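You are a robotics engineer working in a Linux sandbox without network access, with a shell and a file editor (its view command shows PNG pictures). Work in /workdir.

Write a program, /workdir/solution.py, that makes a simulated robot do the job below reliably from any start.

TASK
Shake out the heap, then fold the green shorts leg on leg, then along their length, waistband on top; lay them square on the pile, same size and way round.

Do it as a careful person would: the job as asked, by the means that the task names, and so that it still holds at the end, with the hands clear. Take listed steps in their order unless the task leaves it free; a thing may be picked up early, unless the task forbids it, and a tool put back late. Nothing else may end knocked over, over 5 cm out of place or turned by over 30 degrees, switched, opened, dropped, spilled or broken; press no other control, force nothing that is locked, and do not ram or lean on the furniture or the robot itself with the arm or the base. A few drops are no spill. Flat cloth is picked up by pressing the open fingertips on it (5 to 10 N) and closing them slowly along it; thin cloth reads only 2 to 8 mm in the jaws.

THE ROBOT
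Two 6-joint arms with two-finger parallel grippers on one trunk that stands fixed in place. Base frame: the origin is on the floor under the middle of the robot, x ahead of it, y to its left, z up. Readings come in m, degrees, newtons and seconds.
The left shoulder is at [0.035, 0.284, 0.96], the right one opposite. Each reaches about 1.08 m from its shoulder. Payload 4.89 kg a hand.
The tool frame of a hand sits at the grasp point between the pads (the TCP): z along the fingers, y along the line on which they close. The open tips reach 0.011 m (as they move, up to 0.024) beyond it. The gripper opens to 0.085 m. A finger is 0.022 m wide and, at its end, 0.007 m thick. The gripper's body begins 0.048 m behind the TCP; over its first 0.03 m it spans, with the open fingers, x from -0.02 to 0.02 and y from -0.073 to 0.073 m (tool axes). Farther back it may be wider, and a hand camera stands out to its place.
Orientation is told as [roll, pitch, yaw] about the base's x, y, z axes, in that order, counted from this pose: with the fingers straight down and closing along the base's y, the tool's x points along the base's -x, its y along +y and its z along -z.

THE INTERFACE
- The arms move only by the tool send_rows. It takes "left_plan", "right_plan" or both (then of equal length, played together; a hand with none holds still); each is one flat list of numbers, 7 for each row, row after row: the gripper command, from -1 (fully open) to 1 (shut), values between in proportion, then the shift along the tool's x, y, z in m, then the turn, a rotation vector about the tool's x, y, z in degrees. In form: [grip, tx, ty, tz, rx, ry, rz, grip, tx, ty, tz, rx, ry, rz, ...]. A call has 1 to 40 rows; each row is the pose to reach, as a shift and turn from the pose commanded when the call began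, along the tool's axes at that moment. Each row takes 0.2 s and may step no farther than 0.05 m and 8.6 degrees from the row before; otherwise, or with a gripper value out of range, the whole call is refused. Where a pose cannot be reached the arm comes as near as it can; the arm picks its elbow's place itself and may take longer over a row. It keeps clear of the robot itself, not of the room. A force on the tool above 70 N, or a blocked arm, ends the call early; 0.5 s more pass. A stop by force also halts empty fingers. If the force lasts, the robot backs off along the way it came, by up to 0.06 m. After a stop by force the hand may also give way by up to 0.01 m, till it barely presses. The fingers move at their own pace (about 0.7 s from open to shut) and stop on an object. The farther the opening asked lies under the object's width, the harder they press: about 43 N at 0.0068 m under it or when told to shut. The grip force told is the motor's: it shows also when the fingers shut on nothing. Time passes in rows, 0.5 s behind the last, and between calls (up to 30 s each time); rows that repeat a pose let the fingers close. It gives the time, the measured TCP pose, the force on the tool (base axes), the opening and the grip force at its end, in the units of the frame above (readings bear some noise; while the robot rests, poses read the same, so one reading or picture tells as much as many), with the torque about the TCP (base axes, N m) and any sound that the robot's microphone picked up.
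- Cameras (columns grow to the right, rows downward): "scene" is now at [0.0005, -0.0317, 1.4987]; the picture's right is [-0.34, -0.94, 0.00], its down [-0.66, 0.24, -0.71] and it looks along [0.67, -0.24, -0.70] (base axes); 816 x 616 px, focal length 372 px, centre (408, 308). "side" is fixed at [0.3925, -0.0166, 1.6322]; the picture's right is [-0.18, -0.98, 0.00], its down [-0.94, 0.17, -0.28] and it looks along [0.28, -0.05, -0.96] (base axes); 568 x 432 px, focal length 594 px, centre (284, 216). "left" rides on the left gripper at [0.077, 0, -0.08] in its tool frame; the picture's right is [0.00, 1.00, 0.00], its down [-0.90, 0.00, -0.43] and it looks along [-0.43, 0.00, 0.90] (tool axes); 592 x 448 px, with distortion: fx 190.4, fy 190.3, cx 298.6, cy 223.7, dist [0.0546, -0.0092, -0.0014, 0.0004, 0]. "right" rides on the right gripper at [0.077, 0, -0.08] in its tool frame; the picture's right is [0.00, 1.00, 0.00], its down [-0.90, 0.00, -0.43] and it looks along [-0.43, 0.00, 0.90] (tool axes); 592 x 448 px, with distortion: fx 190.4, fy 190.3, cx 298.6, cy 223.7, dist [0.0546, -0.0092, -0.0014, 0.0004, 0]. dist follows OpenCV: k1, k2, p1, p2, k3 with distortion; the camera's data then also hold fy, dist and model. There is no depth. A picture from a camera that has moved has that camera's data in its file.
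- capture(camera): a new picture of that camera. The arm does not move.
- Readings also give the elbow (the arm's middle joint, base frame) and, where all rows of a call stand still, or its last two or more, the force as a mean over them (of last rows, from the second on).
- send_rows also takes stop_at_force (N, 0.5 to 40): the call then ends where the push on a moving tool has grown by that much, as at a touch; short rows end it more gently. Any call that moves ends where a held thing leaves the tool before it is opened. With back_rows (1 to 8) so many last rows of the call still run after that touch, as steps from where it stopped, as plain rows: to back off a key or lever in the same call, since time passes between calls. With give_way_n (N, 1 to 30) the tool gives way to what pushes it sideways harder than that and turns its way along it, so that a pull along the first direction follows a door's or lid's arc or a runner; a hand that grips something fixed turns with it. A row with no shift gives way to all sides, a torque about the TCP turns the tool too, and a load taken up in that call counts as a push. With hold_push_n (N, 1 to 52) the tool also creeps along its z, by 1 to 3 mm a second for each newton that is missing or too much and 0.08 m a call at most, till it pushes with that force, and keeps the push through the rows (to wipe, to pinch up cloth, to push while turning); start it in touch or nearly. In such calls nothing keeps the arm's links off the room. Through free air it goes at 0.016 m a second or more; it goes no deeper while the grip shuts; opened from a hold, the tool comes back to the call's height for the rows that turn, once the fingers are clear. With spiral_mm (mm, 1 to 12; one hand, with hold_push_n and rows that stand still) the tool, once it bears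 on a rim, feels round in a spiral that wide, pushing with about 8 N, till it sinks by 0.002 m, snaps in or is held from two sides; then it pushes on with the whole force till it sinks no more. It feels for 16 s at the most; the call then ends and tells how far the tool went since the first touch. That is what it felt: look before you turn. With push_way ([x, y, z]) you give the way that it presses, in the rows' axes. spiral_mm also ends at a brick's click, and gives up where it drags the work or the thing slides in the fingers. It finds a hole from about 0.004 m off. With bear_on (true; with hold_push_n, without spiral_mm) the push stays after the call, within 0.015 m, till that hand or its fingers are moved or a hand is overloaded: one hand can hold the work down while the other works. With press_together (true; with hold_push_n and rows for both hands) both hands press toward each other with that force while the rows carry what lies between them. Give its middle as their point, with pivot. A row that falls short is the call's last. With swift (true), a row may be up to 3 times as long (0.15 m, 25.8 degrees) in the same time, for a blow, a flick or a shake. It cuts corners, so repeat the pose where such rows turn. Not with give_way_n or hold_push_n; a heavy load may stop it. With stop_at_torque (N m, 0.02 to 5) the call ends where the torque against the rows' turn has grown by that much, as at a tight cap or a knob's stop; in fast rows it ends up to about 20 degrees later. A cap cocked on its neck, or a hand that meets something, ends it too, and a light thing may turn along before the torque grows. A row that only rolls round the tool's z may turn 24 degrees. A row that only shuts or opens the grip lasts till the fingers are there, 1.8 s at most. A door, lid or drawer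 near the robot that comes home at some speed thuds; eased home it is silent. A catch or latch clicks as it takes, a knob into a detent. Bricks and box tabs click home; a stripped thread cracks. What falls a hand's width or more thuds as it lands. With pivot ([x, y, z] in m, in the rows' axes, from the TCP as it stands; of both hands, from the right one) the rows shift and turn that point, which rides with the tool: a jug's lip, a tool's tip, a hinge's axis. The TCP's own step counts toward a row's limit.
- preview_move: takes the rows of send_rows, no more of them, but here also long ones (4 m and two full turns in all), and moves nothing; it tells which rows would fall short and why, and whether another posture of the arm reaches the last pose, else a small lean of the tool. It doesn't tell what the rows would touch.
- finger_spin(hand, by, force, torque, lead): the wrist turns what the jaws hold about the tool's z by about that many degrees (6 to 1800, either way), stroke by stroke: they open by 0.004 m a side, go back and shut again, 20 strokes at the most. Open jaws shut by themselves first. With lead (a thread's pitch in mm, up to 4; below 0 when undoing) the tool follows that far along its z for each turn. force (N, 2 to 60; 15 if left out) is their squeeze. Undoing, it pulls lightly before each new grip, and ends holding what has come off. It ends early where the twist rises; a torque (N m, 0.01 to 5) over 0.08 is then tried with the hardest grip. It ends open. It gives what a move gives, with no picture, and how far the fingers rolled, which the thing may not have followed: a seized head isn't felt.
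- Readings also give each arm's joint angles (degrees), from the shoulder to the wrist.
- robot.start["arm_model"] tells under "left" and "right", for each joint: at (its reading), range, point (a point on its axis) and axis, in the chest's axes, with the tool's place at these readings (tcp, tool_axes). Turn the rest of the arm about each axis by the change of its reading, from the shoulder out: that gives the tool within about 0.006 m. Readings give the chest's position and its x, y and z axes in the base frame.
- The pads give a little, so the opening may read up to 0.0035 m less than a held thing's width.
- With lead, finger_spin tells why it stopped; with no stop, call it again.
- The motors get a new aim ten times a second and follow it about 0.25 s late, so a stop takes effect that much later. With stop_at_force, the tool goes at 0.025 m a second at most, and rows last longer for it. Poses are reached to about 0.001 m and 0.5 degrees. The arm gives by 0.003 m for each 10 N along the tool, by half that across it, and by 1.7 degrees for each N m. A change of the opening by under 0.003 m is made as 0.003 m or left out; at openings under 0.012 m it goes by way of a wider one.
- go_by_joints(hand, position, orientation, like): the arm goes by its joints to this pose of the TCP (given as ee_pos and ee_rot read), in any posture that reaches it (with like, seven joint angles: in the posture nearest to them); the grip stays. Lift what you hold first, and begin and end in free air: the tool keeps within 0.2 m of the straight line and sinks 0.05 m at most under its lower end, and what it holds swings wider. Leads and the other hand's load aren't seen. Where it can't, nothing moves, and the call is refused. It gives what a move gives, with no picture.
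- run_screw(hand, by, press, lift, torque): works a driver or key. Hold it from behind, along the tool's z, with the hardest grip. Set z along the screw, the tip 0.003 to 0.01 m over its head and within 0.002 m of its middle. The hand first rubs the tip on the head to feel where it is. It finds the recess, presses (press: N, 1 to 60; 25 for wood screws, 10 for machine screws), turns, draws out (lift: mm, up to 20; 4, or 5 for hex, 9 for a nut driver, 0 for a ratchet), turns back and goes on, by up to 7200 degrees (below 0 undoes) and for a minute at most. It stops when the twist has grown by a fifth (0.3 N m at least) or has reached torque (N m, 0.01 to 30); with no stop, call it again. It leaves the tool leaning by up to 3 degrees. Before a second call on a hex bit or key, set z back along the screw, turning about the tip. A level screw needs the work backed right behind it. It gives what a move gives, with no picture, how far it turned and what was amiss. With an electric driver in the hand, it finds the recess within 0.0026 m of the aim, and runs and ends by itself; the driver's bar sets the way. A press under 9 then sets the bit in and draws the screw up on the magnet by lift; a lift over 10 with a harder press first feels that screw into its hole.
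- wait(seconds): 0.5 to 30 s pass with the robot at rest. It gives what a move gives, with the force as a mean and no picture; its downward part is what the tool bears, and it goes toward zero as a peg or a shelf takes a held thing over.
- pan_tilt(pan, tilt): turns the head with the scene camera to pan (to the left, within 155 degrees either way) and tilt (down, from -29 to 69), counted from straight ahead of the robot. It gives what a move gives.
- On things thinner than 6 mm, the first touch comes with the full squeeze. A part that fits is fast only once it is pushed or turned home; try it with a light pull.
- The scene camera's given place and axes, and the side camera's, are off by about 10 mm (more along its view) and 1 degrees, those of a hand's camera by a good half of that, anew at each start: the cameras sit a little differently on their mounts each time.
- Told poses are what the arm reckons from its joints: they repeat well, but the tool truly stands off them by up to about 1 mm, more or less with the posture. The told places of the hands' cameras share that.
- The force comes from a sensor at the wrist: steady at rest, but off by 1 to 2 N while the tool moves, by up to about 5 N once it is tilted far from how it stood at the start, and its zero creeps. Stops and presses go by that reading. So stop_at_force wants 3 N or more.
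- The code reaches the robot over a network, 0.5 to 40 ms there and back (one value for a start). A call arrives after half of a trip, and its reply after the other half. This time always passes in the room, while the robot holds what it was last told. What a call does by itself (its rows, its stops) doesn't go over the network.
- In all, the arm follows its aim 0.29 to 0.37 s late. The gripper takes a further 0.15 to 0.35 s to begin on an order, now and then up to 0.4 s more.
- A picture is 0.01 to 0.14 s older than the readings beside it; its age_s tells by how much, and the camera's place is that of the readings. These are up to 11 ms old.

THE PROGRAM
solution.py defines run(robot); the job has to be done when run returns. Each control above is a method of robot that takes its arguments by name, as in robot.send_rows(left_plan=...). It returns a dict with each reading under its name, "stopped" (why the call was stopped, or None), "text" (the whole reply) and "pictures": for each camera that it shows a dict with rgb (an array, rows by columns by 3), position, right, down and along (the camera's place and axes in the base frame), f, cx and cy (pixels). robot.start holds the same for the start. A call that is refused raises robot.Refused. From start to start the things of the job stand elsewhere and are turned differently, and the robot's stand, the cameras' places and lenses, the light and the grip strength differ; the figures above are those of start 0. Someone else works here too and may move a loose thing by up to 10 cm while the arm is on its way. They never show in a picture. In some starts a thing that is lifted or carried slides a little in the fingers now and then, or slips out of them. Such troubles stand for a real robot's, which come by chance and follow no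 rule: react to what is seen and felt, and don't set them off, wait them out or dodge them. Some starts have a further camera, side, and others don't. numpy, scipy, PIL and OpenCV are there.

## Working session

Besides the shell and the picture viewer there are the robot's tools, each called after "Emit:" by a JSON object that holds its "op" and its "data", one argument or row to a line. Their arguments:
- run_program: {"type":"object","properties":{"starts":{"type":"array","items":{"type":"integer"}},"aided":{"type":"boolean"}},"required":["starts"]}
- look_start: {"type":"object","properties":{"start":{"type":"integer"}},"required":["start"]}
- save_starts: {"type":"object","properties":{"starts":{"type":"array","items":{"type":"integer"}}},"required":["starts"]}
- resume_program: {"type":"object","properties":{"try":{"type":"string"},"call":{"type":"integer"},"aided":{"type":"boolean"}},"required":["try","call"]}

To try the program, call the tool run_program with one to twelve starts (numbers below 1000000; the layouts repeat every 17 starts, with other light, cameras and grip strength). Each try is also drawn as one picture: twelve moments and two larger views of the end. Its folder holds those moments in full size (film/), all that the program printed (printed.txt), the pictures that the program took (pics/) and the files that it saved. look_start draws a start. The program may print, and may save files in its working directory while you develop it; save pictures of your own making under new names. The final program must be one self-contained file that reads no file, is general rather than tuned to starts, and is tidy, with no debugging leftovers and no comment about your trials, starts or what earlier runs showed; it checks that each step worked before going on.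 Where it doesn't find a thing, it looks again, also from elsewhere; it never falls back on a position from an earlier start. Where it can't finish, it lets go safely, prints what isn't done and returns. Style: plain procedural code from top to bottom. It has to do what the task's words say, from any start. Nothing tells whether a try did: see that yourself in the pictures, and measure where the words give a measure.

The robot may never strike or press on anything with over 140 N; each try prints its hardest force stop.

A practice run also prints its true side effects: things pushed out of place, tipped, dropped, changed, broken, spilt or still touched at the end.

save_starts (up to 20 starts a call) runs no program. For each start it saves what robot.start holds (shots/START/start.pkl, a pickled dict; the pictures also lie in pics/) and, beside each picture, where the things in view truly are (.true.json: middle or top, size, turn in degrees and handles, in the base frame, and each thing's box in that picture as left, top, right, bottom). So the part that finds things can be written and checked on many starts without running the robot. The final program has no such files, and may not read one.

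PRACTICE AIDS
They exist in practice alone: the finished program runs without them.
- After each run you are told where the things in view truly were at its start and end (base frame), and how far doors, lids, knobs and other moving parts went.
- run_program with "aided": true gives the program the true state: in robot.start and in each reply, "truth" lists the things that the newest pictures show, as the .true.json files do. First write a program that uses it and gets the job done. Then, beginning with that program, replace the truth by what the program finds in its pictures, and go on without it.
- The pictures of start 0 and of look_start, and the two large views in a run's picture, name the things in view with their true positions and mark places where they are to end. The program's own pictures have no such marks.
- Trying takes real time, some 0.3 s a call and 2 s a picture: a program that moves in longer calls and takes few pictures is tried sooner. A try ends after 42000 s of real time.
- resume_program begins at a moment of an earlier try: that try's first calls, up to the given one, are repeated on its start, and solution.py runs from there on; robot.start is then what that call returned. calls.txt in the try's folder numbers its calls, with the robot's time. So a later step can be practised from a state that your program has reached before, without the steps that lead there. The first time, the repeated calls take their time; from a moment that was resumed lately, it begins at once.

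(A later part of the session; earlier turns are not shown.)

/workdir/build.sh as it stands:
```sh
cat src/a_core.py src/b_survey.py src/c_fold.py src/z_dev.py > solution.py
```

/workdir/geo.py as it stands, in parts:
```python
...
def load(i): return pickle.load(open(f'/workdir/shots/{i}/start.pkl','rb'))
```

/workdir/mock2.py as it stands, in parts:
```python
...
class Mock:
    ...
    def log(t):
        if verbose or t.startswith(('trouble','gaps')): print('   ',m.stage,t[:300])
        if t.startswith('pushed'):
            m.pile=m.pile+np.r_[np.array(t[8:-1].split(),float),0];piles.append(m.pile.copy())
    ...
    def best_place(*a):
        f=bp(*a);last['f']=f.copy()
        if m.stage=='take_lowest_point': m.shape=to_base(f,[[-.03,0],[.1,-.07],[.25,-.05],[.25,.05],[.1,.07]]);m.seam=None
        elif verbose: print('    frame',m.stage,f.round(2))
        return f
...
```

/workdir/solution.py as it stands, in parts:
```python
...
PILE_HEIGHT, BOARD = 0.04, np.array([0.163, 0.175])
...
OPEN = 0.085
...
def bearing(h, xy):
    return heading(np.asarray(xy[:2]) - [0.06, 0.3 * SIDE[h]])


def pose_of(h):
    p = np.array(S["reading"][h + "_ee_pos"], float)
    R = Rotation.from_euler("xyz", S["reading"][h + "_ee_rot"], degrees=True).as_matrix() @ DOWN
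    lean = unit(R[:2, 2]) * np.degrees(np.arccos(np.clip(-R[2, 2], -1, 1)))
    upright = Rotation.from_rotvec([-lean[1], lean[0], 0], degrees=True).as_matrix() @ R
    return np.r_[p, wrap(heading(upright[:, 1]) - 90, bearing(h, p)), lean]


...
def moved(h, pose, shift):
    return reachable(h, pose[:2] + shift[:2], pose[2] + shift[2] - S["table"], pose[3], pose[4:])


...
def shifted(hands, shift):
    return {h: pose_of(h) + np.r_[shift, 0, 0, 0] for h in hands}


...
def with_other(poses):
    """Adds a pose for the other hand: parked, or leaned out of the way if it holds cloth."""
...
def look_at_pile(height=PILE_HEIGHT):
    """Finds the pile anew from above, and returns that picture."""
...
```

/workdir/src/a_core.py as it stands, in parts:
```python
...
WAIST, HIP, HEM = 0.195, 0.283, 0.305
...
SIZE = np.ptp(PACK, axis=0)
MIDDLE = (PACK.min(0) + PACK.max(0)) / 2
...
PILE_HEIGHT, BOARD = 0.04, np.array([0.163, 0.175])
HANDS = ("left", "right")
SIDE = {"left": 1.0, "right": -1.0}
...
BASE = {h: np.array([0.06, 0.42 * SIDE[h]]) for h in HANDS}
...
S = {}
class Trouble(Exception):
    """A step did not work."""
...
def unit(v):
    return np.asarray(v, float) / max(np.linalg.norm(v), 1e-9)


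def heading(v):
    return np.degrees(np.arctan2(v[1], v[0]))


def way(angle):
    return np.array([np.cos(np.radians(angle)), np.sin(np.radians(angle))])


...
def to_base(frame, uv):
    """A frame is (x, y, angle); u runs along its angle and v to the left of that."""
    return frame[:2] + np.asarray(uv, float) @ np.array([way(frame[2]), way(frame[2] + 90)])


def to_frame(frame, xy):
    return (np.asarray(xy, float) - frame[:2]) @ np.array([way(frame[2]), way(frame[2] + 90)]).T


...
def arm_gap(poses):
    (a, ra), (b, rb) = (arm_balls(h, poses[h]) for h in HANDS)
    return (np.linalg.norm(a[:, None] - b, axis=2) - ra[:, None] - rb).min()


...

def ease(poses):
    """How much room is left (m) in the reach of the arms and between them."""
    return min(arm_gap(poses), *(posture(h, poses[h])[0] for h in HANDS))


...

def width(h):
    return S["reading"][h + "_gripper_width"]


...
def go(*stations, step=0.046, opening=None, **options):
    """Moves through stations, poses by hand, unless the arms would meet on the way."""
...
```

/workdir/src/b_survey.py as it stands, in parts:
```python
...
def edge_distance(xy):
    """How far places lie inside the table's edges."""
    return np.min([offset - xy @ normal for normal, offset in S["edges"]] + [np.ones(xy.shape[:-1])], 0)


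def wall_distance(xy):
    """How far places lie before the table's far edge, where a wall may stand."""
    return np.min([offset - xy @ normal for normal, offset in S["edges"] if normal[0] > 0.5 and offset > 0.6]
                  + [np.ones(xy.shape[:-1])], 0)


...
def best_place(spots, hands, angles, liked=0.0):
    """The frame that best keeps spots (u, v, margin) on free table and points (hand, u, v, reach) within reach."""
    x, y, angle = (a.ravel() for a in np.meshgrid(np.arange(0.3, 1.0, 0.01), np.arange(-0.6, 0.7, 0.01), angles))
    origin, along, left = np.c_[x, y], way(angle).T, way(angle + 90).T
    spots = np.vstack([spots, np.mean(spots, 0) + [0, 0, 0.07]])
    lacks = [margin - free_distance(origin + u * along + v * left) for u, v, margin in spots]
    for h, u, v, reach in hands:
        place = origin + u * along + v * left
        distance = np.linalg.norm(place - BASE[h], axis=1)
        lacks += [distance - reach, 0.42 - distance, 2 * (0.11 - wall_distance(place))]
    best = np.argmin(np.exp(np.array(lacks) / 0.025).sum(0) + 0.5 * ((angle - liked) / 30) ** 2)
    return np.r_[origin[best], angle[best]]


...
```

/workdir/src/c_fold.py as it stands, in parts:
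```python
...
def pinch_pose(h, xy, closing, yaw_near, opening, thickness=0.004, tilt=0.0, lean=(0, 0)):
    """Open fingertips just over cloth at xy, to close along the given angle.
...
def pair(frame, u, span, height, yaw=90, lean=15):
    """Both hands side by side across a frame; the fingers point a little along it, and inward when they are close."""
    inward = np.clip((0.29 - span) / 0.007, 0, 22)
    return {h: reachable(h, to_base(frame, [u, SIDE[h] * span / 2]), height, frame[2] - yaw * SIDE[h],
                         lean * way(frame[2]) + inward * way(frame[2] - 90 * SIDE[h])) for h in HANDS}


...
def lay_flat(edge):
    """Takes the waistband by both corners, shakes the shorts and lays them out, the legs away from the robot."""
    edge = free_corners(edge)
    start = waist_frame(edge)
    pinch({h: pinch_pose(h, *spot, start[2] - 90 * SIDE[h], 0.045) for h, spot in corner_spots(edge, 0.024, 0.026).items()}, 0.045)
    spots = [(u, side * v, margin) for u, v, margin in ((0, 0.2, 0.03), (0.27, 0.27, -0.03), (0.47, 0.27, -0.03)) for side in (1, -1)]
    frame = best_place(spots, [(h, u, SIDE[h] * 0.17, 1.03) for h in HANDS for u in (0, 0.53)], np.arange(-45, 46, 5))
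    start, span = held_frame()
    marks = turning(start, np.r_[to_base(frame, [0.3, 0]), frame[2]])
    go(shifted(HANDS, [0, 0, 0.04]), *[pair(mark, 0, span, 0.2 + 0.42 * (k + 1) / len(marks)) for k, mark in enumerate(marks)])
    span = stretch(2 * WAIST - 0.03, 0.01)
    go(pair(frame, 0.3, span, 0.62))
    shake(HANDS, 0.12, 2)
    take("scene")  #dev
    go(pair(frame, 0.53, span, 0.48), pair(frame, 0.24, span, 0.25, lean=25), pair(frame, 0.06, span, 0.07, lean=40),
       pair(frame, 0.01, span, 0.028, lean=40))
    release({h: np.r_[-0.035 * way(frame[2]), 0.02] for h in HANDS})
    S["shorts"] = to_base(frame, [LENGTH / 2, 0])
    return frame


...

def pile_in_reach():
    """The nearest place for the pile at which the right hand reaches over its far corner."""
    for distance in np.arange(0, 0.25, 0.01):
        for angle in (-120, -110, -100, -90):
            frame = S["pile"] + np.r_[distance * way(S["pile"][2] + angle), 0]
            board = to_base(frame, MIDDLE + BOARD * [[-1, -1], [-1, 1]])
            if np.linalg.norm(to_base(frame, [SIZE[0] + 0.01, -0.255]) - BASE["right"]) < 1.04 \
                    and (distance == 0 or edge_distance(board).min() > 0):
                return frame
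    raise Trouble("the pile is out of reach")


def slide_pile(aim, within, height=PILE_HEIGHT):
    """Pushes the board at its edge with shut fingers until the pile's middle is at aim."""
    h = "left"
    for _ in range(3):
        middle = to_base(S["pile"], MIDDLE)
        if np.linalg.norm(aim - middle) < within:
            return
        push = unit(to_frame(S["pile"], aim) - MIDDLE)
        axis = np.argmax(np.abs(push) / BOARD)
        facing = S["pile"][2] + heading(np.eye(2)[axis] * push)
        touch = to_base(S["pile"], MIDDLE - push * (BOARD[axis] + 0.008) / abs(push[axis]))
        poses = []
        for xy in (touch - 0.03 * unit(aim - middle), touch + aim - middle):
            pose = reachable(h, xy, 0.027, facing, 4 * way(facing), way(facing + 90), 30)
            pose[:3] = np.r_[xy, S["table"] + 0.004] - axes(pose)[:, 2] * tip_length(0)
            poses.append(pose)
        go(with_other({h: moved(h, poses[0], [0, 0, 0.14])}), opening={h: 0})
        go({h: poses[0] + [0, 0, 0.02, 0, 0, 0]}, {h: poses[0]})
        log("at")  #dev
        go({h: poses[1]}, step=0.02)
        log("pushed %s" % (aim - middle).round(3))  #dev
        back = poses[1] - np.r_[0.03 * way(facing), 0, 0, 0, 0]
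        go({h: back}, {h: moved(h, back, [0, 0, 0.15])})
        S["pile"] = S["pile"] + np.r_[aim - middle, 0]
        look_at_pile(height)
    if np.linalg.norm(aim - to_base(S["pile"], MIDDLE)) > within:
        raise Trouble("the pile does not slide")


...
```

View /workdir/tmp/a.png

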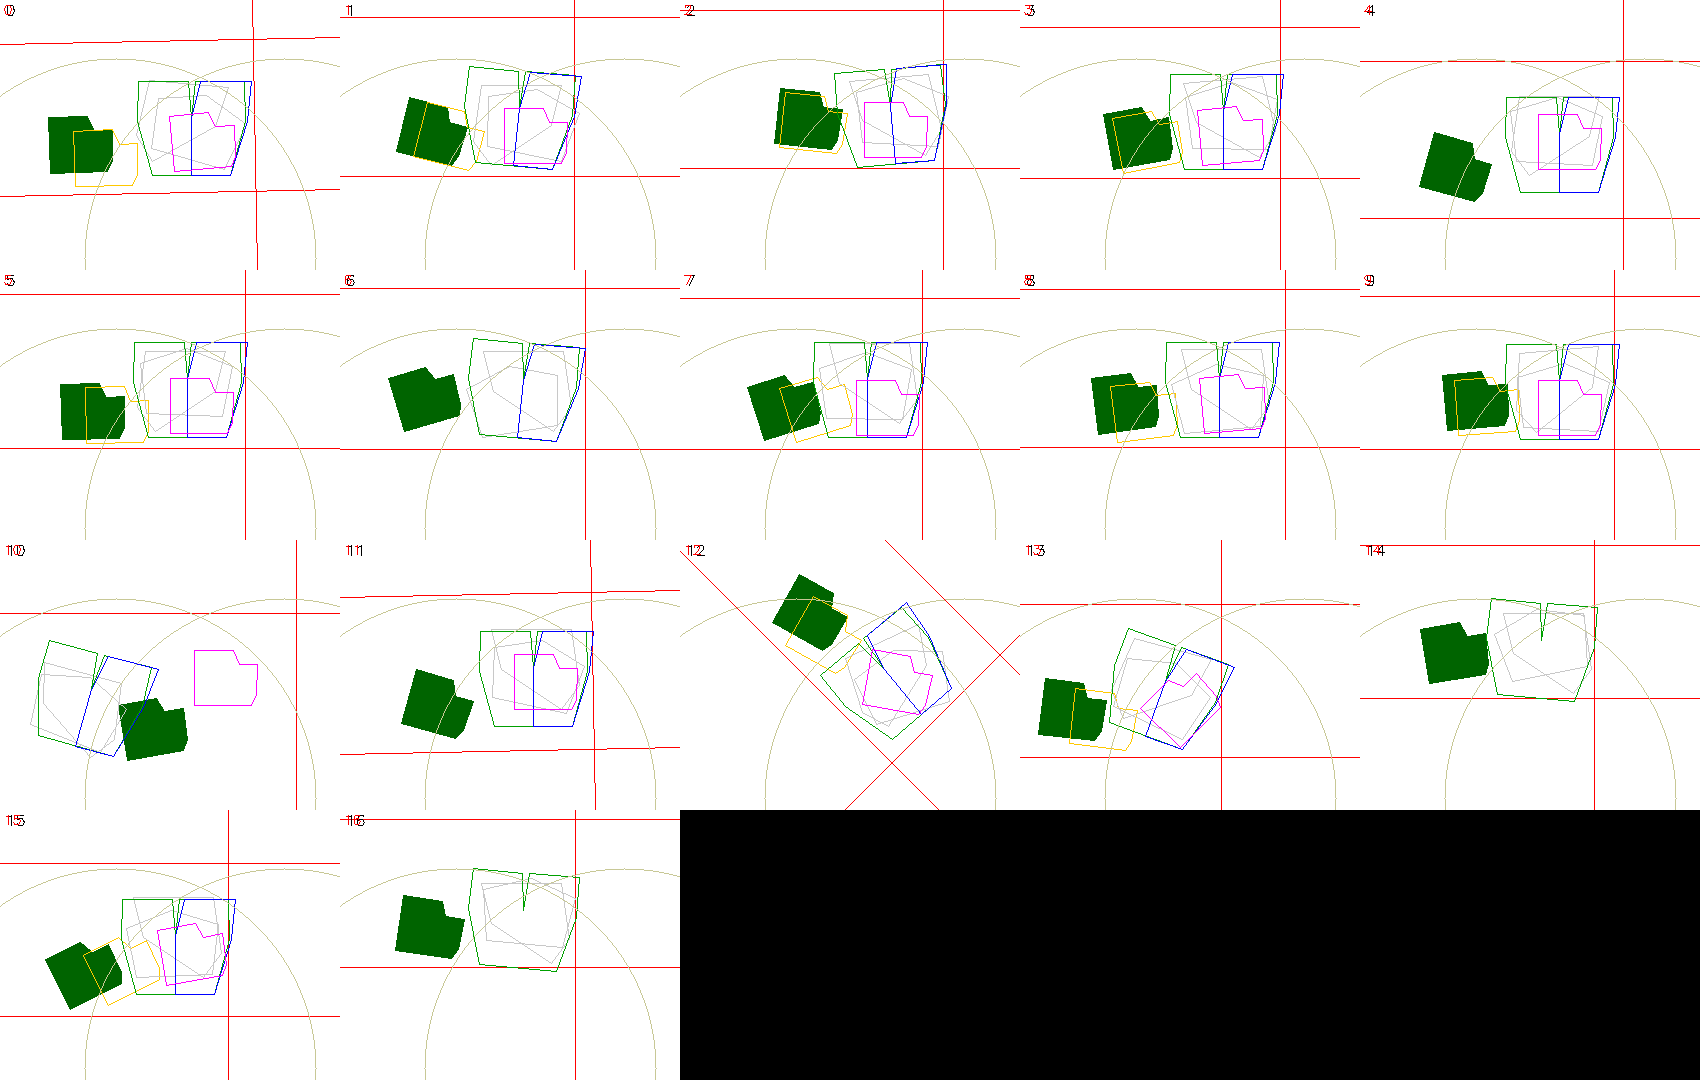

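```bash
cd /workdir && python - <<'E'
import json
t=json.load(open('shots/12/pics/000_scene.true.json'))
print(json.dumps(t)[:2500])
E
ls shots/12/pics; sed -n 1,12p runs/008_start0/printed.txt; ls runs/008_start0 | head -8
```

```text
{"time_s": 0.0, "things": [{"name": "green hiking shorts", "centre": [0.569, -0.062, 0.773], "corners": [[0.46, 0.009, 0.743], [0.473, -0.157, 0.748], [0.61, -0.192, 0.75], [0.685, -0.004, 0.742]], "top_z": 0.859, "own_corners": [[0.544, -0.021, 0.741], [0.462, -0.105, 0.741], [0.526, -0.194, 0.745], [0.652, -0.111, 0.743]], "lies_open": 0.18, "neck": [0.528, -0.13, 0.741], "box": [343, 269, 462, 371]}]}
000_left.json
000_left.png
000_left.true.json
000_right.json
000_right.png
000_right.true.json
000_scene.json
000_scene.png
000_scene.true.json
000_side.json
000_side.png
000_side.true.json
Not done: too many tries
calls.txt
film
film.png
log.txt
pics
printed.txt
snap_01_left_layout.pkl
snap_02_right_layout.pkl
```

```bash
cd /workdir && python - <<'E'
s=open('src/b_survey.py').read()
s=s.replace("lacks += [distance - reach, 0.42 - distance, 2 * (0.11 - wall_distance(place))]","lacks += [distance - reach, 0.42 - distance, -SIDE[h] * place[:, 1] - 0.32, 2 * (0.11 - wall_distance(place))]")
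open('src/b_survey.py','w').write(s)
s=open('src/c_fold.py').read()
s=s.replace("""    frame = best_place(spots, [(h, u, SIDE[h] * 0.17, 1.03) for h in HANDS for u in (0, 0.53)], np.arange(-45, 46, 5))
""","""    frame = best_place(spots, [(h, u, SIDE[h] * 0.17, 1.05) for h in HANDS for u in (0, 0.45)], np.arange(-45, 46, 5))
    far = max([0.42] + [u for u in (0.45, 0.48, 0.51, 0.53)
                        if all(np.linalg.norm(to_base(frame, [u, SIDE[h] * 0.17]) - BASE[h]) < 1.06 for h in HANDS)])
""").replace("go(pair(frame, 0.53, span, 0.48),","go(pair(frame, far, span, 0.48),").replace("((0, 0.2, 0.03), (0.27","((0, 0.2, 0.04), (0.27")
a=s.index("def pile_in_reach");b=s.index("def slide_pile")
s=s[:a]+'''def push_spot(frame, aim):
    """Where a push toward aim meets the board's edge, and the angle that faces this edge."""
    push = unit(to_frame(frame, aim) - MIDDLE)
    axis = np.argmax(np.abs(push) / BOARD)
    return to_base(frame, MIDDLE - push * (BOARD[axis] + 0.008) / abs(push[axis])), frame[2] + heading(np.eye(2)[axis] * push)


def pile_in_reach():
    """The nearest place for the pile at which the right hand reaches over its far corner."""
    def lack(frame):
        corner = to_base(frame, [SIZE[0] + 0.01, -0.255])
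        if np.array_equal(frame, S["pile"]):
            return max(np.linalg.norm(corner - BASE["right"]) - 1.04, 0)
        board = to_base(frame, MIDDLE + BOARD * [[-1, -1], [-1, 1]])
        spot = push_spot(S["pile"], to_base(frame, MIDDLE))[0]
        lacks = [np.linalg.norm(corner - BASE["right"]) - 1.04, -0.02 - edge_distance(board).min(), np.linalg.norm(spot - BASE["left"]) - 1]
        return np.maximum(lacks, 0).sum() + 0.1 * np.linalg.norm(frame - S["pile"])

    return min((S["pile"] + np.r_[distance * way(S["pile"][2] + angle), 0]
                for distance in np.arange(0, 0.25, 0.01) for angle in (-120, -110, -100, -90, -80)), key=lack)


'''+s[b:]
s=s.replace("""        push = unit(to_frame(S["pile"], aim) - MIDDLE)
        axis = np.argmax(np.abs(push) / BOARD)
        facing = S["pile"][2] + heading(np.eye(2)[axis] * push)
        touch = to_base(S["pile"], MIDDLE - push * (BOARD[axis] + 0.008) / abs(push[axis]))
""","""        touch, facing = push_spot(S["pile"], aim)
""")
open('src/c_fold.py','w').write(s)
E
sh build.sh && time python mock2.py 6,10,12,13,14,16 ost
```

```text
6 ost t 174 calls 84 [10, 14, 16, 54, 21, 13, 22, 24, 18]
10 ost t 157 calls 74 [13, 13, 17, 53, 21, 15, 22, 0, 17]
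       ('look', 'right') (-0.028, [0.38, -0.23, 1.02, 75.39, 24.08, 7.48])
12 ost t 173 calls 84 [11, 14, 16, 55, 21, 11, 22, 22, 17]
       ('stack', 'left') (-0.021, [1.13, 0.2, 1.06, -119.41, 69.97, -17.8])
    stack gaps [ 0.05  0.04  0.02 -0.  ] {'left': array([  0.28429005,   0.75590829,   0.963     , -96.91302451,
        49.01390033,  -2.40447464]), 'right': array([ 0.25429005,  0.50760829,  0.963     , 83.03052439, 48.21571003,
        9.83622064])}
    stack trouble the arms would meet
Not done: too many tries
13 ost t 164 calls 79 [10, 14, 16, 54, 21, 11, 21, 11]
       ('stack', 'left') (-0.098, [0.32, 0.77, 0.87, -96.95, 11.36, -29.84])
14 ost t 173 calls 85 [10, 14, 16, 53, 20, 13, 21, 25, 17]
       ('lay_flat', 'right') (-0.017, [1.06, -0.09, 1.22, 90.02, 75.95, 14.47])
16 ost t 169 calls 84 [10, 14, 16, 53, 20, 11, 21, 24, 16]
real	0m48.497s
user	0m44.209s
sys	0m4.052s
```

View /workdir/tmp/a.png

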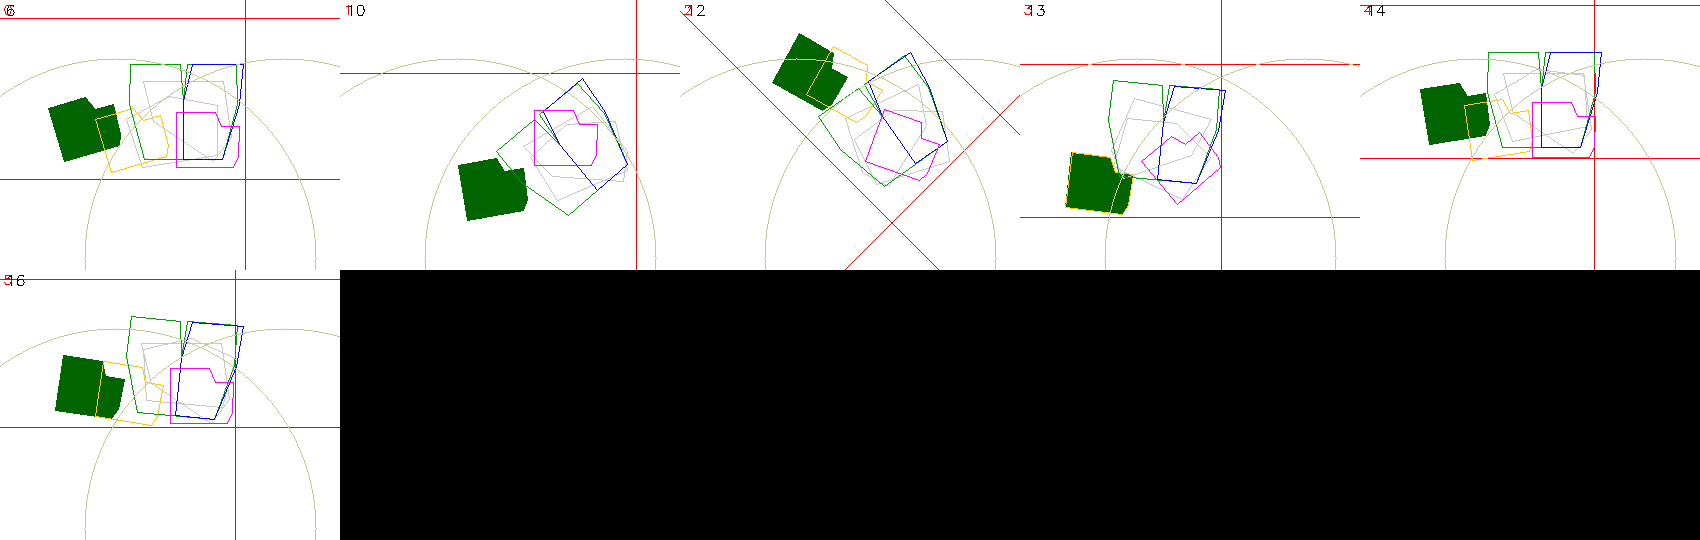

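```bash
cd /workdir && python - <<'E'
s=open('src/c_fold.py').read()
a=s.index("def pile_in_reach");b=s.index("def slide_pile")
s=s[:a]+'''def pile_in_reach():
    """The nearest place for the pile at which both hands reach over all of it."""
    def lack(frame):
        lacks = [np.linalg.norm(to_base(frame, [SIZE[0] + 0.01, -0.255]) - BASE["right"]) - 1.04,
                 0.5 - np.linalg.norm(frame[:2] - BASE["left"])]
        if np.any(frame != S["pile"]):
            lacks += [-0.02 - edge_distance(to_base(frame, MIDDLE + BOARD * [[-1, -1], [-1, 1]])).min(),
                      np.linalg.norm(push_spot(S["pile"], to_base(frame, MIDDLE))[0] - BASE["left"]) - 1]
        return np.maximum(lacks, 0).sum() + 0.1 * np.linalg.norm(frame - S["pile"])

    return min((S["pile"] + np.r_[distance * way(S["pile"][2] + angle), 0]
                for distance in np.arange(0, 0.3, 0.01) for angle in range(-120, -59, 10)), key=lack)


'''+s[b:]
open('src/c_fold.py','w').write(s)
E
sh build.sh && time python mock2.py 4,10,11,13,15 ost; cp solution.py tmp/full.py; cat >> solution.py <<'E'


def drag_pile(aim):
    h="left"
    middle = to_base(S["pile"], MIDDLE)
    spot = to_base(S["pile"], MIDDLE + [-0.01, 0.0])
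    pose = pinch_pose(h, spot, S["pile"][2], bearing(h, spot), OPEN, PILE_HEIGHT + 0.002)
    go(with_other({h: moved(h, pose, [0, 0, 0.1])}), opening={h: OPEN})
    go({h: pose + [0, 0, 0.02, 0, 0, 0]}, {h: pose})
    go({h: pose_of(h)}, {h: pose_of(h)}, {h: pose_of(h)}, hold_push_n=12)
    log("pressed")
    go(shifted([h], np.r_[aim - middle, 0]), step=0.02, hold_push_n=12)
    log("dragged %s" % (aim - middle).round(3))
    go({h: moved(h, pose_of(h), [0, 0, 0.15])})
    S["pile"] = S["pile"] + np.r_[aim - middle, 0]
    log("want %s" % S["pile"].round(3))
    look_at_pile()


def fold_and_stack():
    home = to_base(S["pile"], MIDDLE)
    aim = to_base(pile_in_reach(), MIDDLE)
    if np.linalg.norm(aim - home) < 0.03:
        aim = home + [0.03, 0.06]
    log("home %s aim %s" % (home.round(3), aim.round(3)))
    aim = home + (aim - home) * min(1, 0.1 / np.linalg.norm(aim - home))
    S["rounds"] = 1
    try:
        slide_pile(aim, 0.015)
        slide_pile(home, 0.02)
        log("now %s" % to_base(S["pile"], MIDDLE).round(3))
        drag_pile(aim)
        drag_pile(home)
    except Trouble as t:
        log("trouble %s" % t)
E
```

```text
4 ost t 155 calls 75 [10, 14, 16, 54, 22, 13, 22, 0, 19]
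10 ost t 183 calls 85 [13, 13, 17, 53, 21, 15, 23, 26, 19]
       ('fold_in_length', 'right') (-0.1, [0.3, -0.25, 1.09, 49.95, 19.96, 10.37])
    stack gaps [ 0.18  0.17  0.16  0.14  0.13  0.12  0.1   0.09  0.07  0.05  0.03  0.01
 -0.01 -0.02 -0.03 -0.02  0.    0.03] {'left': array([   0.46085877,    0.66324276,    0.83400218, -106.07385162,
         33.30785431,   11.21453507]), 'right': array([ 0.39227655,  0.42522644,  0.83400218, 73.92614838, 4
    stack trouble the arms would meet
Not done: too many tries
11 ost t 155 calls 77 [10, 14, 16, 54, 21, 13, 22, 0]
13 ost t 176 calls 85 [10, 14, 16, 54, 21, 11, 22, 26, 18]
       ('fold_in_length', 'left') (-0.037, [0.31, 0.18, 1.05, -45.03, 22.71, -6.63])
15 ost t 177 calls 85 [10, 14, 16, 54, 21, 15, 22, 27, 17]
real	0m39.505s
user	0m36.396s
sys	0m3.184s
```

Emit:
{"op": "run_program", "data": {
  "starts": [0,6,12,13,14,15],
  "aided": true
}}

```text
start 0: the program ran to its end; ended at 66 s after 38 calls; force stops 0; side effects: none; picture: runs/009_start0/film.png
truly, at the start (base frame, m): green hiking shorts middle [0.713, -0.07, 0.773], its own corners (two of the hem, then the upper outer ends) [[0.668, -0.052, 0.741], [0.653, -0.168, 0.741], [0.758, -0.201, 0.745], [0.809, -0.059, 0.743]], the middle of its top edge [0.721, -0.149, 0.741], 19% lying open
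truly, at the end (base frame, m): green hiking shorts middle [0.713, -0.07, 0.773], its own corners (two of the hem, then the upper outer ends) [[0.668, -0.052, 0.741], [0.653, -0.168, 0.741], [0.758, -0.201, 0.745], [0.809, -0.059, 0.743]], the middle of its top edge [0.721, -0.149, 0.741], 19% lying open; folded green shorts middle [0.637, 0.558, 0.773], turned -88.0 degrees; folded green shorts middle [0.629, 0.557, 0.757], turned -90.0 degrees; pile board middle [0.638, 0.569, 0.744], turned -88.0 degrees

start 6: the program ran to its end; ended at 67 s after 38 calls; force stops 0; side effects: none; picture: runs/009_start6/film.png
truly, at the start (base frame, m): green hiking shorts middle [0.702, 0.03, 0.773], its own corners (two of the hem, then the upper outer ends) [[0.656, 0.047, 0.741], [0.645, -0.07, 0.741], [0.751, -0.1, 0.745], [0.798, 0.044, 0.743]], the middle of its top edge [0.712, -0.049, 0.741], 19% lying open
truly, at the end (base frame, m): green hiking shorts middle [0.702, 0.03, 0.773], its own corners (two of the hem, then the upper outer ends) [[0.656, 0.047, 0.741], [0.645, -0.07, 0.741], [0.751, -0.1, 0.745], [0.798, 0.044, 0.743]], the middle of its top edge [0.712, -0.049, 0.741], 19% lying open; folded green shorts middle [0.707, 0.552, 0.773], turned -71.0 degrees; folded green shorts middle [0.696, 0.561, 0.757], turned -74.0 degrees; pile board middle [0.707, 0.561, 0.744], turned -72.0 degrees

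start 12: the program ran to its end; ended at 68 s after 38 calls; force stops 0; side effects: none; picture: runs/009_start12/film.png
truly, at the start (base frame, m): green hiking shorts middle [0.569, -0.062, 0.773], its own corners (two of the hem, then the upper outer ends) [[0.544, -0.021, 0.741], [0.462, -0.105, 0.741], [0.526, -0.194, 0.745], [0.652, -0.111, 0.743]], the middle of its top edge [0.528, -0.13, 0.741], 18% lying open
truly, at the end (base frame, m): green hiking shorts middle [0.569, -0.062, 0.773], its own corners (two of the hem, then the upper outer ends) [[0.544, -0.021, 0.741], [0.462, -0.105, 0.741], [0.526, -0.194, 0.745], [0.652, -0.111, 0.743]], the middle of its top edge [0.528, -0.13, 0.741], 18% lying open; folded green shorts middle [0.964, 0.334, 0.773], turned -117.0 degrees; folded green shorts middle [0.962, 0.347, 0.757], turned -119.0 degrees; pile board middle [0.969, 0.337, 0.744], turned -118.0 degrees

start 13: the program ran to its end; ended at 68 s after 38 calls; force stops 0; side effects: none; picture: runs/009_start13/film.png
truly, at the start (base frame, m): green hiking shorts middle [0.573, 0.204, 0.773], its own corners (two of the hem, then the upper outer ends) [[0.525, 0.194, 0.741], [0.578, 0.089, 0.741], [0.684, 0.121, 0.745], [0.646, 0.267, 0.743]], the middle of its top edge [0.624, 0.143, 0.741], 19% lying open; folded green shorts middle [0.489, 0.74, 0.773], turned -98.0 degrees; folded green shorts middle [0.483, 0.748, 0.757], turned -101.0 degrees; pile board middle [0.493, 0.744, 0.744], turned -99.0 degrees
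truly, at the end (base frame, m): green hiking shorts middle [0.573, 0.204, 0.773], its own corners (two of the hem, then the upper outer ends) [[0.525, 0.194, 0.741], [0.578, 0.089, 0.741], [0.684, 0.121, 0.745], [0.646, 0.267, 0.743]], the middle of its top edge [0.624, 0.143, 0.741], 19% lying open; folded green shorts middle [0.492, 0.735, 0.773], turned -96.0 degrees; folded green shorts middle [0.485, 0.742, 0.757], turned -99.0 degrees; pile board middle [0.497, 0.736, 0.744], turned -97.0 degrees

start 14: the program ran to its end; ended at 66 s after 39 calls; force stops 0; side effects: none; picture: runs/009_start14/film.png
truly, at the start (base frame, m): green hiking shorts middle [0.802, 0.126, 0.773], its own corners (two of the hem, then the upper outer ends) [[0.757, 0.144, 0.741], [0.743, 0.027, 0.741], [0.849, -0.004, 0.745], [0.898, 0.138, 0.743]], the middle of its top edge [0.811, 0.047, 0.741], 19% lying open; folded green shorts middle [0.793, 0.517, 0.773], turned -81.0 degrees; folded green shorts middle [0.787, 0.52, 0.757], turned -84.0 degrees; pile board middle [0.796, 0.523, 0.744], turned -82.0 degrees
truly, at the end (base frame, m): green hiking shorts middle [0.802, 0.127, 0.772], its own corners (two of the hem, then the upper outer ends) [[0.757, 0.144, 0.741], [0.743, 0.027, 0.741], [0.849, -0.004, 0.745], [0.898, 0.138, 0.743]], the middle of its top edge [0.811, 0.047, 0.741], 19% lying open; folded green shorts middle [0.792, 0.516, 0.773], turned -81.0 degrees; folded green shorts middle [0.786, 0.519, 0.757], turned -84.0 degrees; pile board middle [0.799, 0.523, 0.744], turned -83.0 degrees

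start 15: the program ran to its end; ended at 66 s after 38 calls; force stops 0; side effects: none; picture: runs/009_start15/film.png
truly, at the start (base frame, m): green hiking shorts middle [0.523, 0.044, 0.773], its own corners (two of the hem, then the upper outer ends) [[0.475, 0.044, 0.741], [0.503, -0.07, 0.741], [0.613, -0.063, 0.745], [0.609, 0.088, 0.743]], the middle of its top edge [0.559, -0.028, 0.741], 19% lying open; folded green shorts middle [0.542, 0.548, 0.773], turned -65.0 degrees; folded green shorts middle [0.525, 0.561, 0.757], turned -67.0 degrees; pile board middle [0.544, 0.554, 0.744], turned -66.0 degrees
truly, at the end (base frame, m): green hiking shorts middle [0.523, 0.044, 0.773], its own corners (two of the hem, then the upper outer ends) [[0.475, 0.044, 0.741], [0.503, -0.07, 0.741], [0.613, -0.063, 0.745], [0.609, 0.088, 0.743]], the middle of its top edge [0.559, -0.028, 0.741], 19% lying open; folded green shorts middle [0.544, 0.549, 0.773], turned -64.0 degrees; folded green shorts middle [0.526, 0.562, 0.757], turned -67.0 degrees; pile board middle [0.546, 0.551, 0.744], turned -65.0 degrees
```

```bash
cd /workdir && for s in 0 6 12 13 14 15; do echo == $s; grep -E '^\[(home|pushed|pile|now|want|trouble|stop|dragged)' runs/009_start$s/log.txt | sed -E 's/ real [0-9]+ t [0-9.]+.*f (\[[^]]*\]) w [0-9.-]+ \| r.*/ \1/' | tr '\n' ' '; echo; done; tail -2 runs/009_start0/log.txt | cut -c1-60
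```

```text
== 0
[stop stopped in row 2 (left hand): the force on the tool changed by as much as was asked; the commanded pose now lies on the row's line, as far along as the tool got] [-0.5, 0.4, 1.9] [pile [0.479 0.724 1.967] 0.0061] [0.1, -0.8, 0.1] [home [0.623 0.571] aim [0.728 0.311]] [-0.3, 0.0, 0.3] [pushed [ 0.037 -0.093]] [-1.8, 3.6, -0.4] [pile [0.513 0.637 2.854] 0.0058] [0.1, 0.0, -0.3] [pushed [-0.036  0.085]] [1.1, -4.7, 0.3] [pile [0.479 0.724 2.769] 0.0060] [-0.1, -0.4, 0.4] [now [0.625 0.572]] [-0.1, -0.4, 0.4] [dragged [ 0.036 -0.094]] [-2.9, 7.8, 11.8] [want [0.514 0.63  2.769]] [0.5, -0.4, -0.3] [pile [0.514 0.632 2.908] 0.0058] [-0.7, -0.5, 0.0] [dragged [-0.037  0.09 ]] [3.9, -6.6, 11.4] [want [0.477 0.722 2.908]] [-0.9, 0.6, -0.2] [pile [0.483 0.72  2.141] 0.0060] [-0.8, 0.0, -0.4] 
== 6
[stop stopped in row 3 (left hand): the force on the tool changed by as much as was asked; the commanded pose now lies on the row's line, as far along as the tool got] [1.1, -0.2, 1.1] [pile [ 0.525  0.673 17.546] 0.0086] [0.0, 0.0, 0.2] [home [0.706 0.564] aim [0.744 0.276]] [0.5, 0.1, -0.2] [pushed [ 0.013 -0.099]] [-0.1, 5.0, 0.2] [pile [ 0.536  0.581 17.691] 0.0083] [0.4, 0.5, 0.2] [pushed [-0.011  0.092]] [0.6, -4.2, 0.6] [pile [ 0.524  0.674 17.712] 0.0087] [0.9, 0.2, -0.1] [now [0.704 0.566]] [0.9, 0.2, -0.1] [dragged [ 0.014 -0.101]] [-0.5, 9.4, 12.5] [want [ 0.538  0.574 17.712]] [0.7, 0.5, 0.0] [pile [ 0.539  0.577 17.769] 0.0083] [0.1, -0.1, 0.0] [dragged [-0.014  0.096]] [2.3, -6.1, 11.1] [want [ 0.525  0.673 17.769]] [0.4, 0.5, -0.2] [pile [ 0.525  0.671 17.852] 0.0085] [0.5, 1.3, -0.1] 
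== 12
[stop stopped in row 2 (right hand): the force on the tool changed by as much as was asked; the commanded pose now lies on the row's line, as far along as the tool got] [-0.3, -0.4, 0.4] [pile [  0.921   0.546 -28.66 ] 0.0070] [-0.6, -0.5, 0.6] [home [0.967 0.341] aim [0.895 0.209]] [-0.1, 0.4, 0.4] [pushed [-0.048 -0.088]] [2.5, 4.3, 0.5] [pile [  0.874   0.46  -28.134] 0.0070] [-0.2, -0.1, 0.4] [pushed [0.045 0.086]] [-0.7, -1.9, 0.6] [pile [  0.917   0.545 -27.889] 0.0068] [-0.5, -0.1, 0.2] [now [0.966 0.34 ]] [-0.5, -0.1, 0.2] [dragged [-0.047 -0.087]] [3.7, 6.5, 12.4] [want [  0.87    0.458 -27.889]] [-0.3, -0.2, -0.7] [pile [  0.871   0.459 -27.137] 0.0069] [-0.1, 0.3, -0.1] [dragged [0.045 0.087]] [-3.1, -6.5, 10.7] [want [  0.916   0.545 -27.137]] [0.0, -0.2, 0.0] [pile [  0.914   0.544 -27.118] 0.0068] [-0.1, 0.4, 0.1] 
== 13
[stop stopped in row 2 (left hand): the force on the tool changed by as much as was asked; the commanded pose now lies on the row's line, as far along as the tool got] [-0.3, -0.5, 1.9] [pile [ 0.375  0.918 -8.587] 0.0104] [-0.6, 0.4, -0.3] [home [0.489 0.74 ] aim [0.58  0.507]] [-0.6, -0.2, 0.0] [pushed [ 0.037 -0.093]] [-2.0, 4.5, -0.6] [pile [ 0.405  0.824 -7.13 ] 0.0103] [-0.4, 0.7, 0.5] [pushed [-0.034  0.091]] [0.3, -4.6, 0.2] [pile [ 0.374  0.908 -6.849] 0.0104] [-0.3, -0.1, -0.1] [now [0.493 0.734]] [-0.3, -0.1, -0.1] [dragged [ 0.032 -0.086]] [-3.3, 8.7, 11.5] [want [ 0.406  0.821 -6.849]] [-0.2, 0.8, -0.1] [pile [ 0.405  0.824 -6.495] 0.0100] [-1.0, 0.7, -0.6] [dragged [-0.036  0.09 ]] [1.7, -7.6, 11.9] [want [ 0.369  0.913 -6.495]] [-0.4, 0.0, -0.3] [pile [ 0.373  0.912 -6.857] 0.0103] [-0.9, 0.5, 0.1] 
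== 14
[stop stopped in row 2 (right hand): the force on the tool changed by as much as was asked; the commanded pose now lies on the row's line, as far along as the tool got] [0.0, -0.1, 0.0] [pile [0.627 0.666 7.629] 0.0081] [-0.1, -0.2, 0.2] [home [0.785 0.527] aim [0.73  0.273]] [0.2, -0.2, -0.2] [pushed [-0.021 -0.098]] [0.3, 5.6, 0.4] [pile [0.605 0.574 8.493] 0.0081] [-0.1, 0.3, 0.0] [pushed [0.019 0.089]] [-1.4, -4.0, 0.3] [pile [0.63  0.667 7.581] 0.0083] [0.4, -0.6, 0.0] [now [0.789 0.528]] [0.4, -0.6, 0.0] [dragged [-0.025 -0.099]] [1.4, 7.3, 11.1] [stop stopped in row 3 (left hand): the held thing left the tool; the commanded pose is now the measured one] [-0.2, 0.0, 0.1] [want [0.605 0.568 7.581]] [0.1, 0.2, -0.8] [pile [0.609 0.57  8.393] 0.0082] [-0.1, 0.0, -0.3] [dragged [0.015 0.094]] [-0.4, -6.7, 11.1] [want [0.625 0.664 8.393]] [0.4, -0.2, -0.4] [pile [0.622 0.663 8.589] 0.0083] [0.2, 0.1, 0.0] 
== 15
[stop stopped in row 3 (left hand): the force on the tool changed by as much as was asked; the commanded pose now lies on the row's line, as far along as the tool got] [0.3, -0.2, 1.1] [pile [ 0.347  0.633 26.162] 0.0097] [-0.1, -0.1, 0.1] [home [0.542 0.552] aim [0.67  0.292]] [-0.1, 0.0, -0.1] [pushed [ 0.044 -0.09 ]] [-2.5, 3.7, 0.3] [pile [ 0.392  0.547 25.712] 0.0095] [-0.3, 0.5, 0.6] [pushed [-0.044  0.088]] [1.7, -4.0, -0.1] [pile [ 0.349  0.632 25.659] 0.0097] [0.1, -0.3, 0.2] [now [0.543 0.549]] [0.1, -0.3, 0.2] [dragged [ 0.043 -0.087]] [-3.6, 7.2, 13.4] [want [ 0.392  0.545 25.659]] [-0.1, -0.3, -0.2] [pile [ 0.393  0.544 25.82 ] 0.0097] [-0.1, -0.2, -0.3] [dragged [-0.046  0.091]] [3.6, -6.9, 11.8] [want [ 0.348  0.634 25.82 ]] [-0.3, 0.0, -0.5] [pile [ 0.349  0.634 25.822] 0.0098] [0.1, -0.2, -0.3] 
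[pile [0.483 0.72  2.141] 0.0060] real 222 t 66.2 | l [0.678
    H [[0.668, -0.052, 0.741], [0.653, -0.168, 0.741]] W [[0
```

```bash
cd /workdir && python - <<'E'
s=open('src/c_fold.py').read()
a=s.index("def pile_in_reach");b=s.index("def slide_pile")
s=s[:a]+'''def pile_in_reach():
    """The nearest place for the pile at which both hands reach over all of it without meeting."""
    for distance in np.arange(0, 0.32, 0.02):
        for angle in (-110, -100, -90, -80, -70):
            frame = S["pile"] + np.r_[distance * way(S["pile"][2] + angle), 0]
            if np.linalg.norm(to_base(frame, [SIZE[0] + 0.01, -0.255]) - BASE["right"]) > 1.04:
                continue
            if distance > 0 and (edge_distance(to_base(frame, MIDDLE + BOARD * [[-1, -1], [-1, 1]])).min() < -0.02
                                 or np.linalg.norm(push_spot(S["pile"], to_base(frame, MIDDLE))[0] - BASE["left"]) > 1):
                continue
            last = pair(np.r_[to_base(frame, [0, -HIP / 2]), frame[2]], -0.03, 0.24, 0.08, lean=45)
            if arm_gap(last) > 0.02 and all(pose[4:] @ way(frame[2]) > 25 for pose in last.values()):
                return frame
    raise Trouble("the pile is out of reach")


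'''+s[b:]
s=s.replace("(BOARD[axis] + 0.008)","(BOARD[axis] + 0.004)")
open('src/c_fold.py','w').write(s)
s=open('src/a_core.py').read()
a=s.index("def ease(");b=s.index("def width(")
s=s[:a]+s[b:]
open('src/a_core.py','w').write(s)
E
sh build.sh && time python mock2.py 0,1,2,3,4,5,6,7,8,9,10,11,12,13,14,15,16 ost 1
```

```text
0 ost t 173 calls 84 [10, 14, 16, 54, 20, 13, 22, 22, 17]
1 ost t 169 calls 84 [10, 14, 16, 55, 21, 11, 22, 20, 16]
2 ost t 168 calls 84 [10, 14, 16, 54, 20, 11, 22, 20, 17]
3 ost t 170 calls 84 [11, 14, 16, 54, 21, 11, 22, 20, 17]
4 ost t 174 calls 84 [10, 14, 16, 54, 21, 13, 22, 20, 18]
5 ost t 172 calls 85 [10, 14, 16, 54, 21, 13, 22, 22, 17]
6 ost t 176 calls 85 [10, 14, 16, 54, 21, 13, 21, 27, 17]
7 ost t 173 calls 85 [10, 14, 16, 53, 20, 13, 22, 23, 17]
8 ost t 170 calls 84 [10, 14, 16, 54, 21, 11, 22, 22, 17]
9 ost t 171 calls 84 [11, 14, 16, 54, 21, 11, 22, 20, 17]
10 ost t 180 calls 84 [13, 13, 17, 54, 22, 15, 23, 22, 17]
       ('look', 'right') (-0.097, [0.33, -0.26, 1.01, 81.53, 28.89, 9.15])
11 ost t 172 calls 84 [10, 14, 16, 54, 21, 13, 21, 20, 17]
12 ost t 173 calls 85 [11, 14, 16, 55, 21, 11, 22, 22, 17]
       ('stack', 'left') (-0.021, [1.13, 0.2, 1.06, -119.41, 69.97, -17.8])
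13 ost t 174 calls 85 [10, 14, 16, 53, 22, 11, 22, 22, 18]
14 ost t 175 calls 85 [10, 14, 16, 53, 21, 13, 22, 26, 17]
       ('lay_flat', 'right') (-0.017, [1.06, -0.09, 1.22, 90.0, 75.98, 14.31])
15 ost t 177 calls 85 [10, 14, 16, 53, 20, 15, 22, 27, 17]
16 ost t 169 calls 84 [10, 14, 16, 53, 20, 11, 21, 24, 16]
real	2m11.464s
user	2m1.588s
sys	0m10.605s
```

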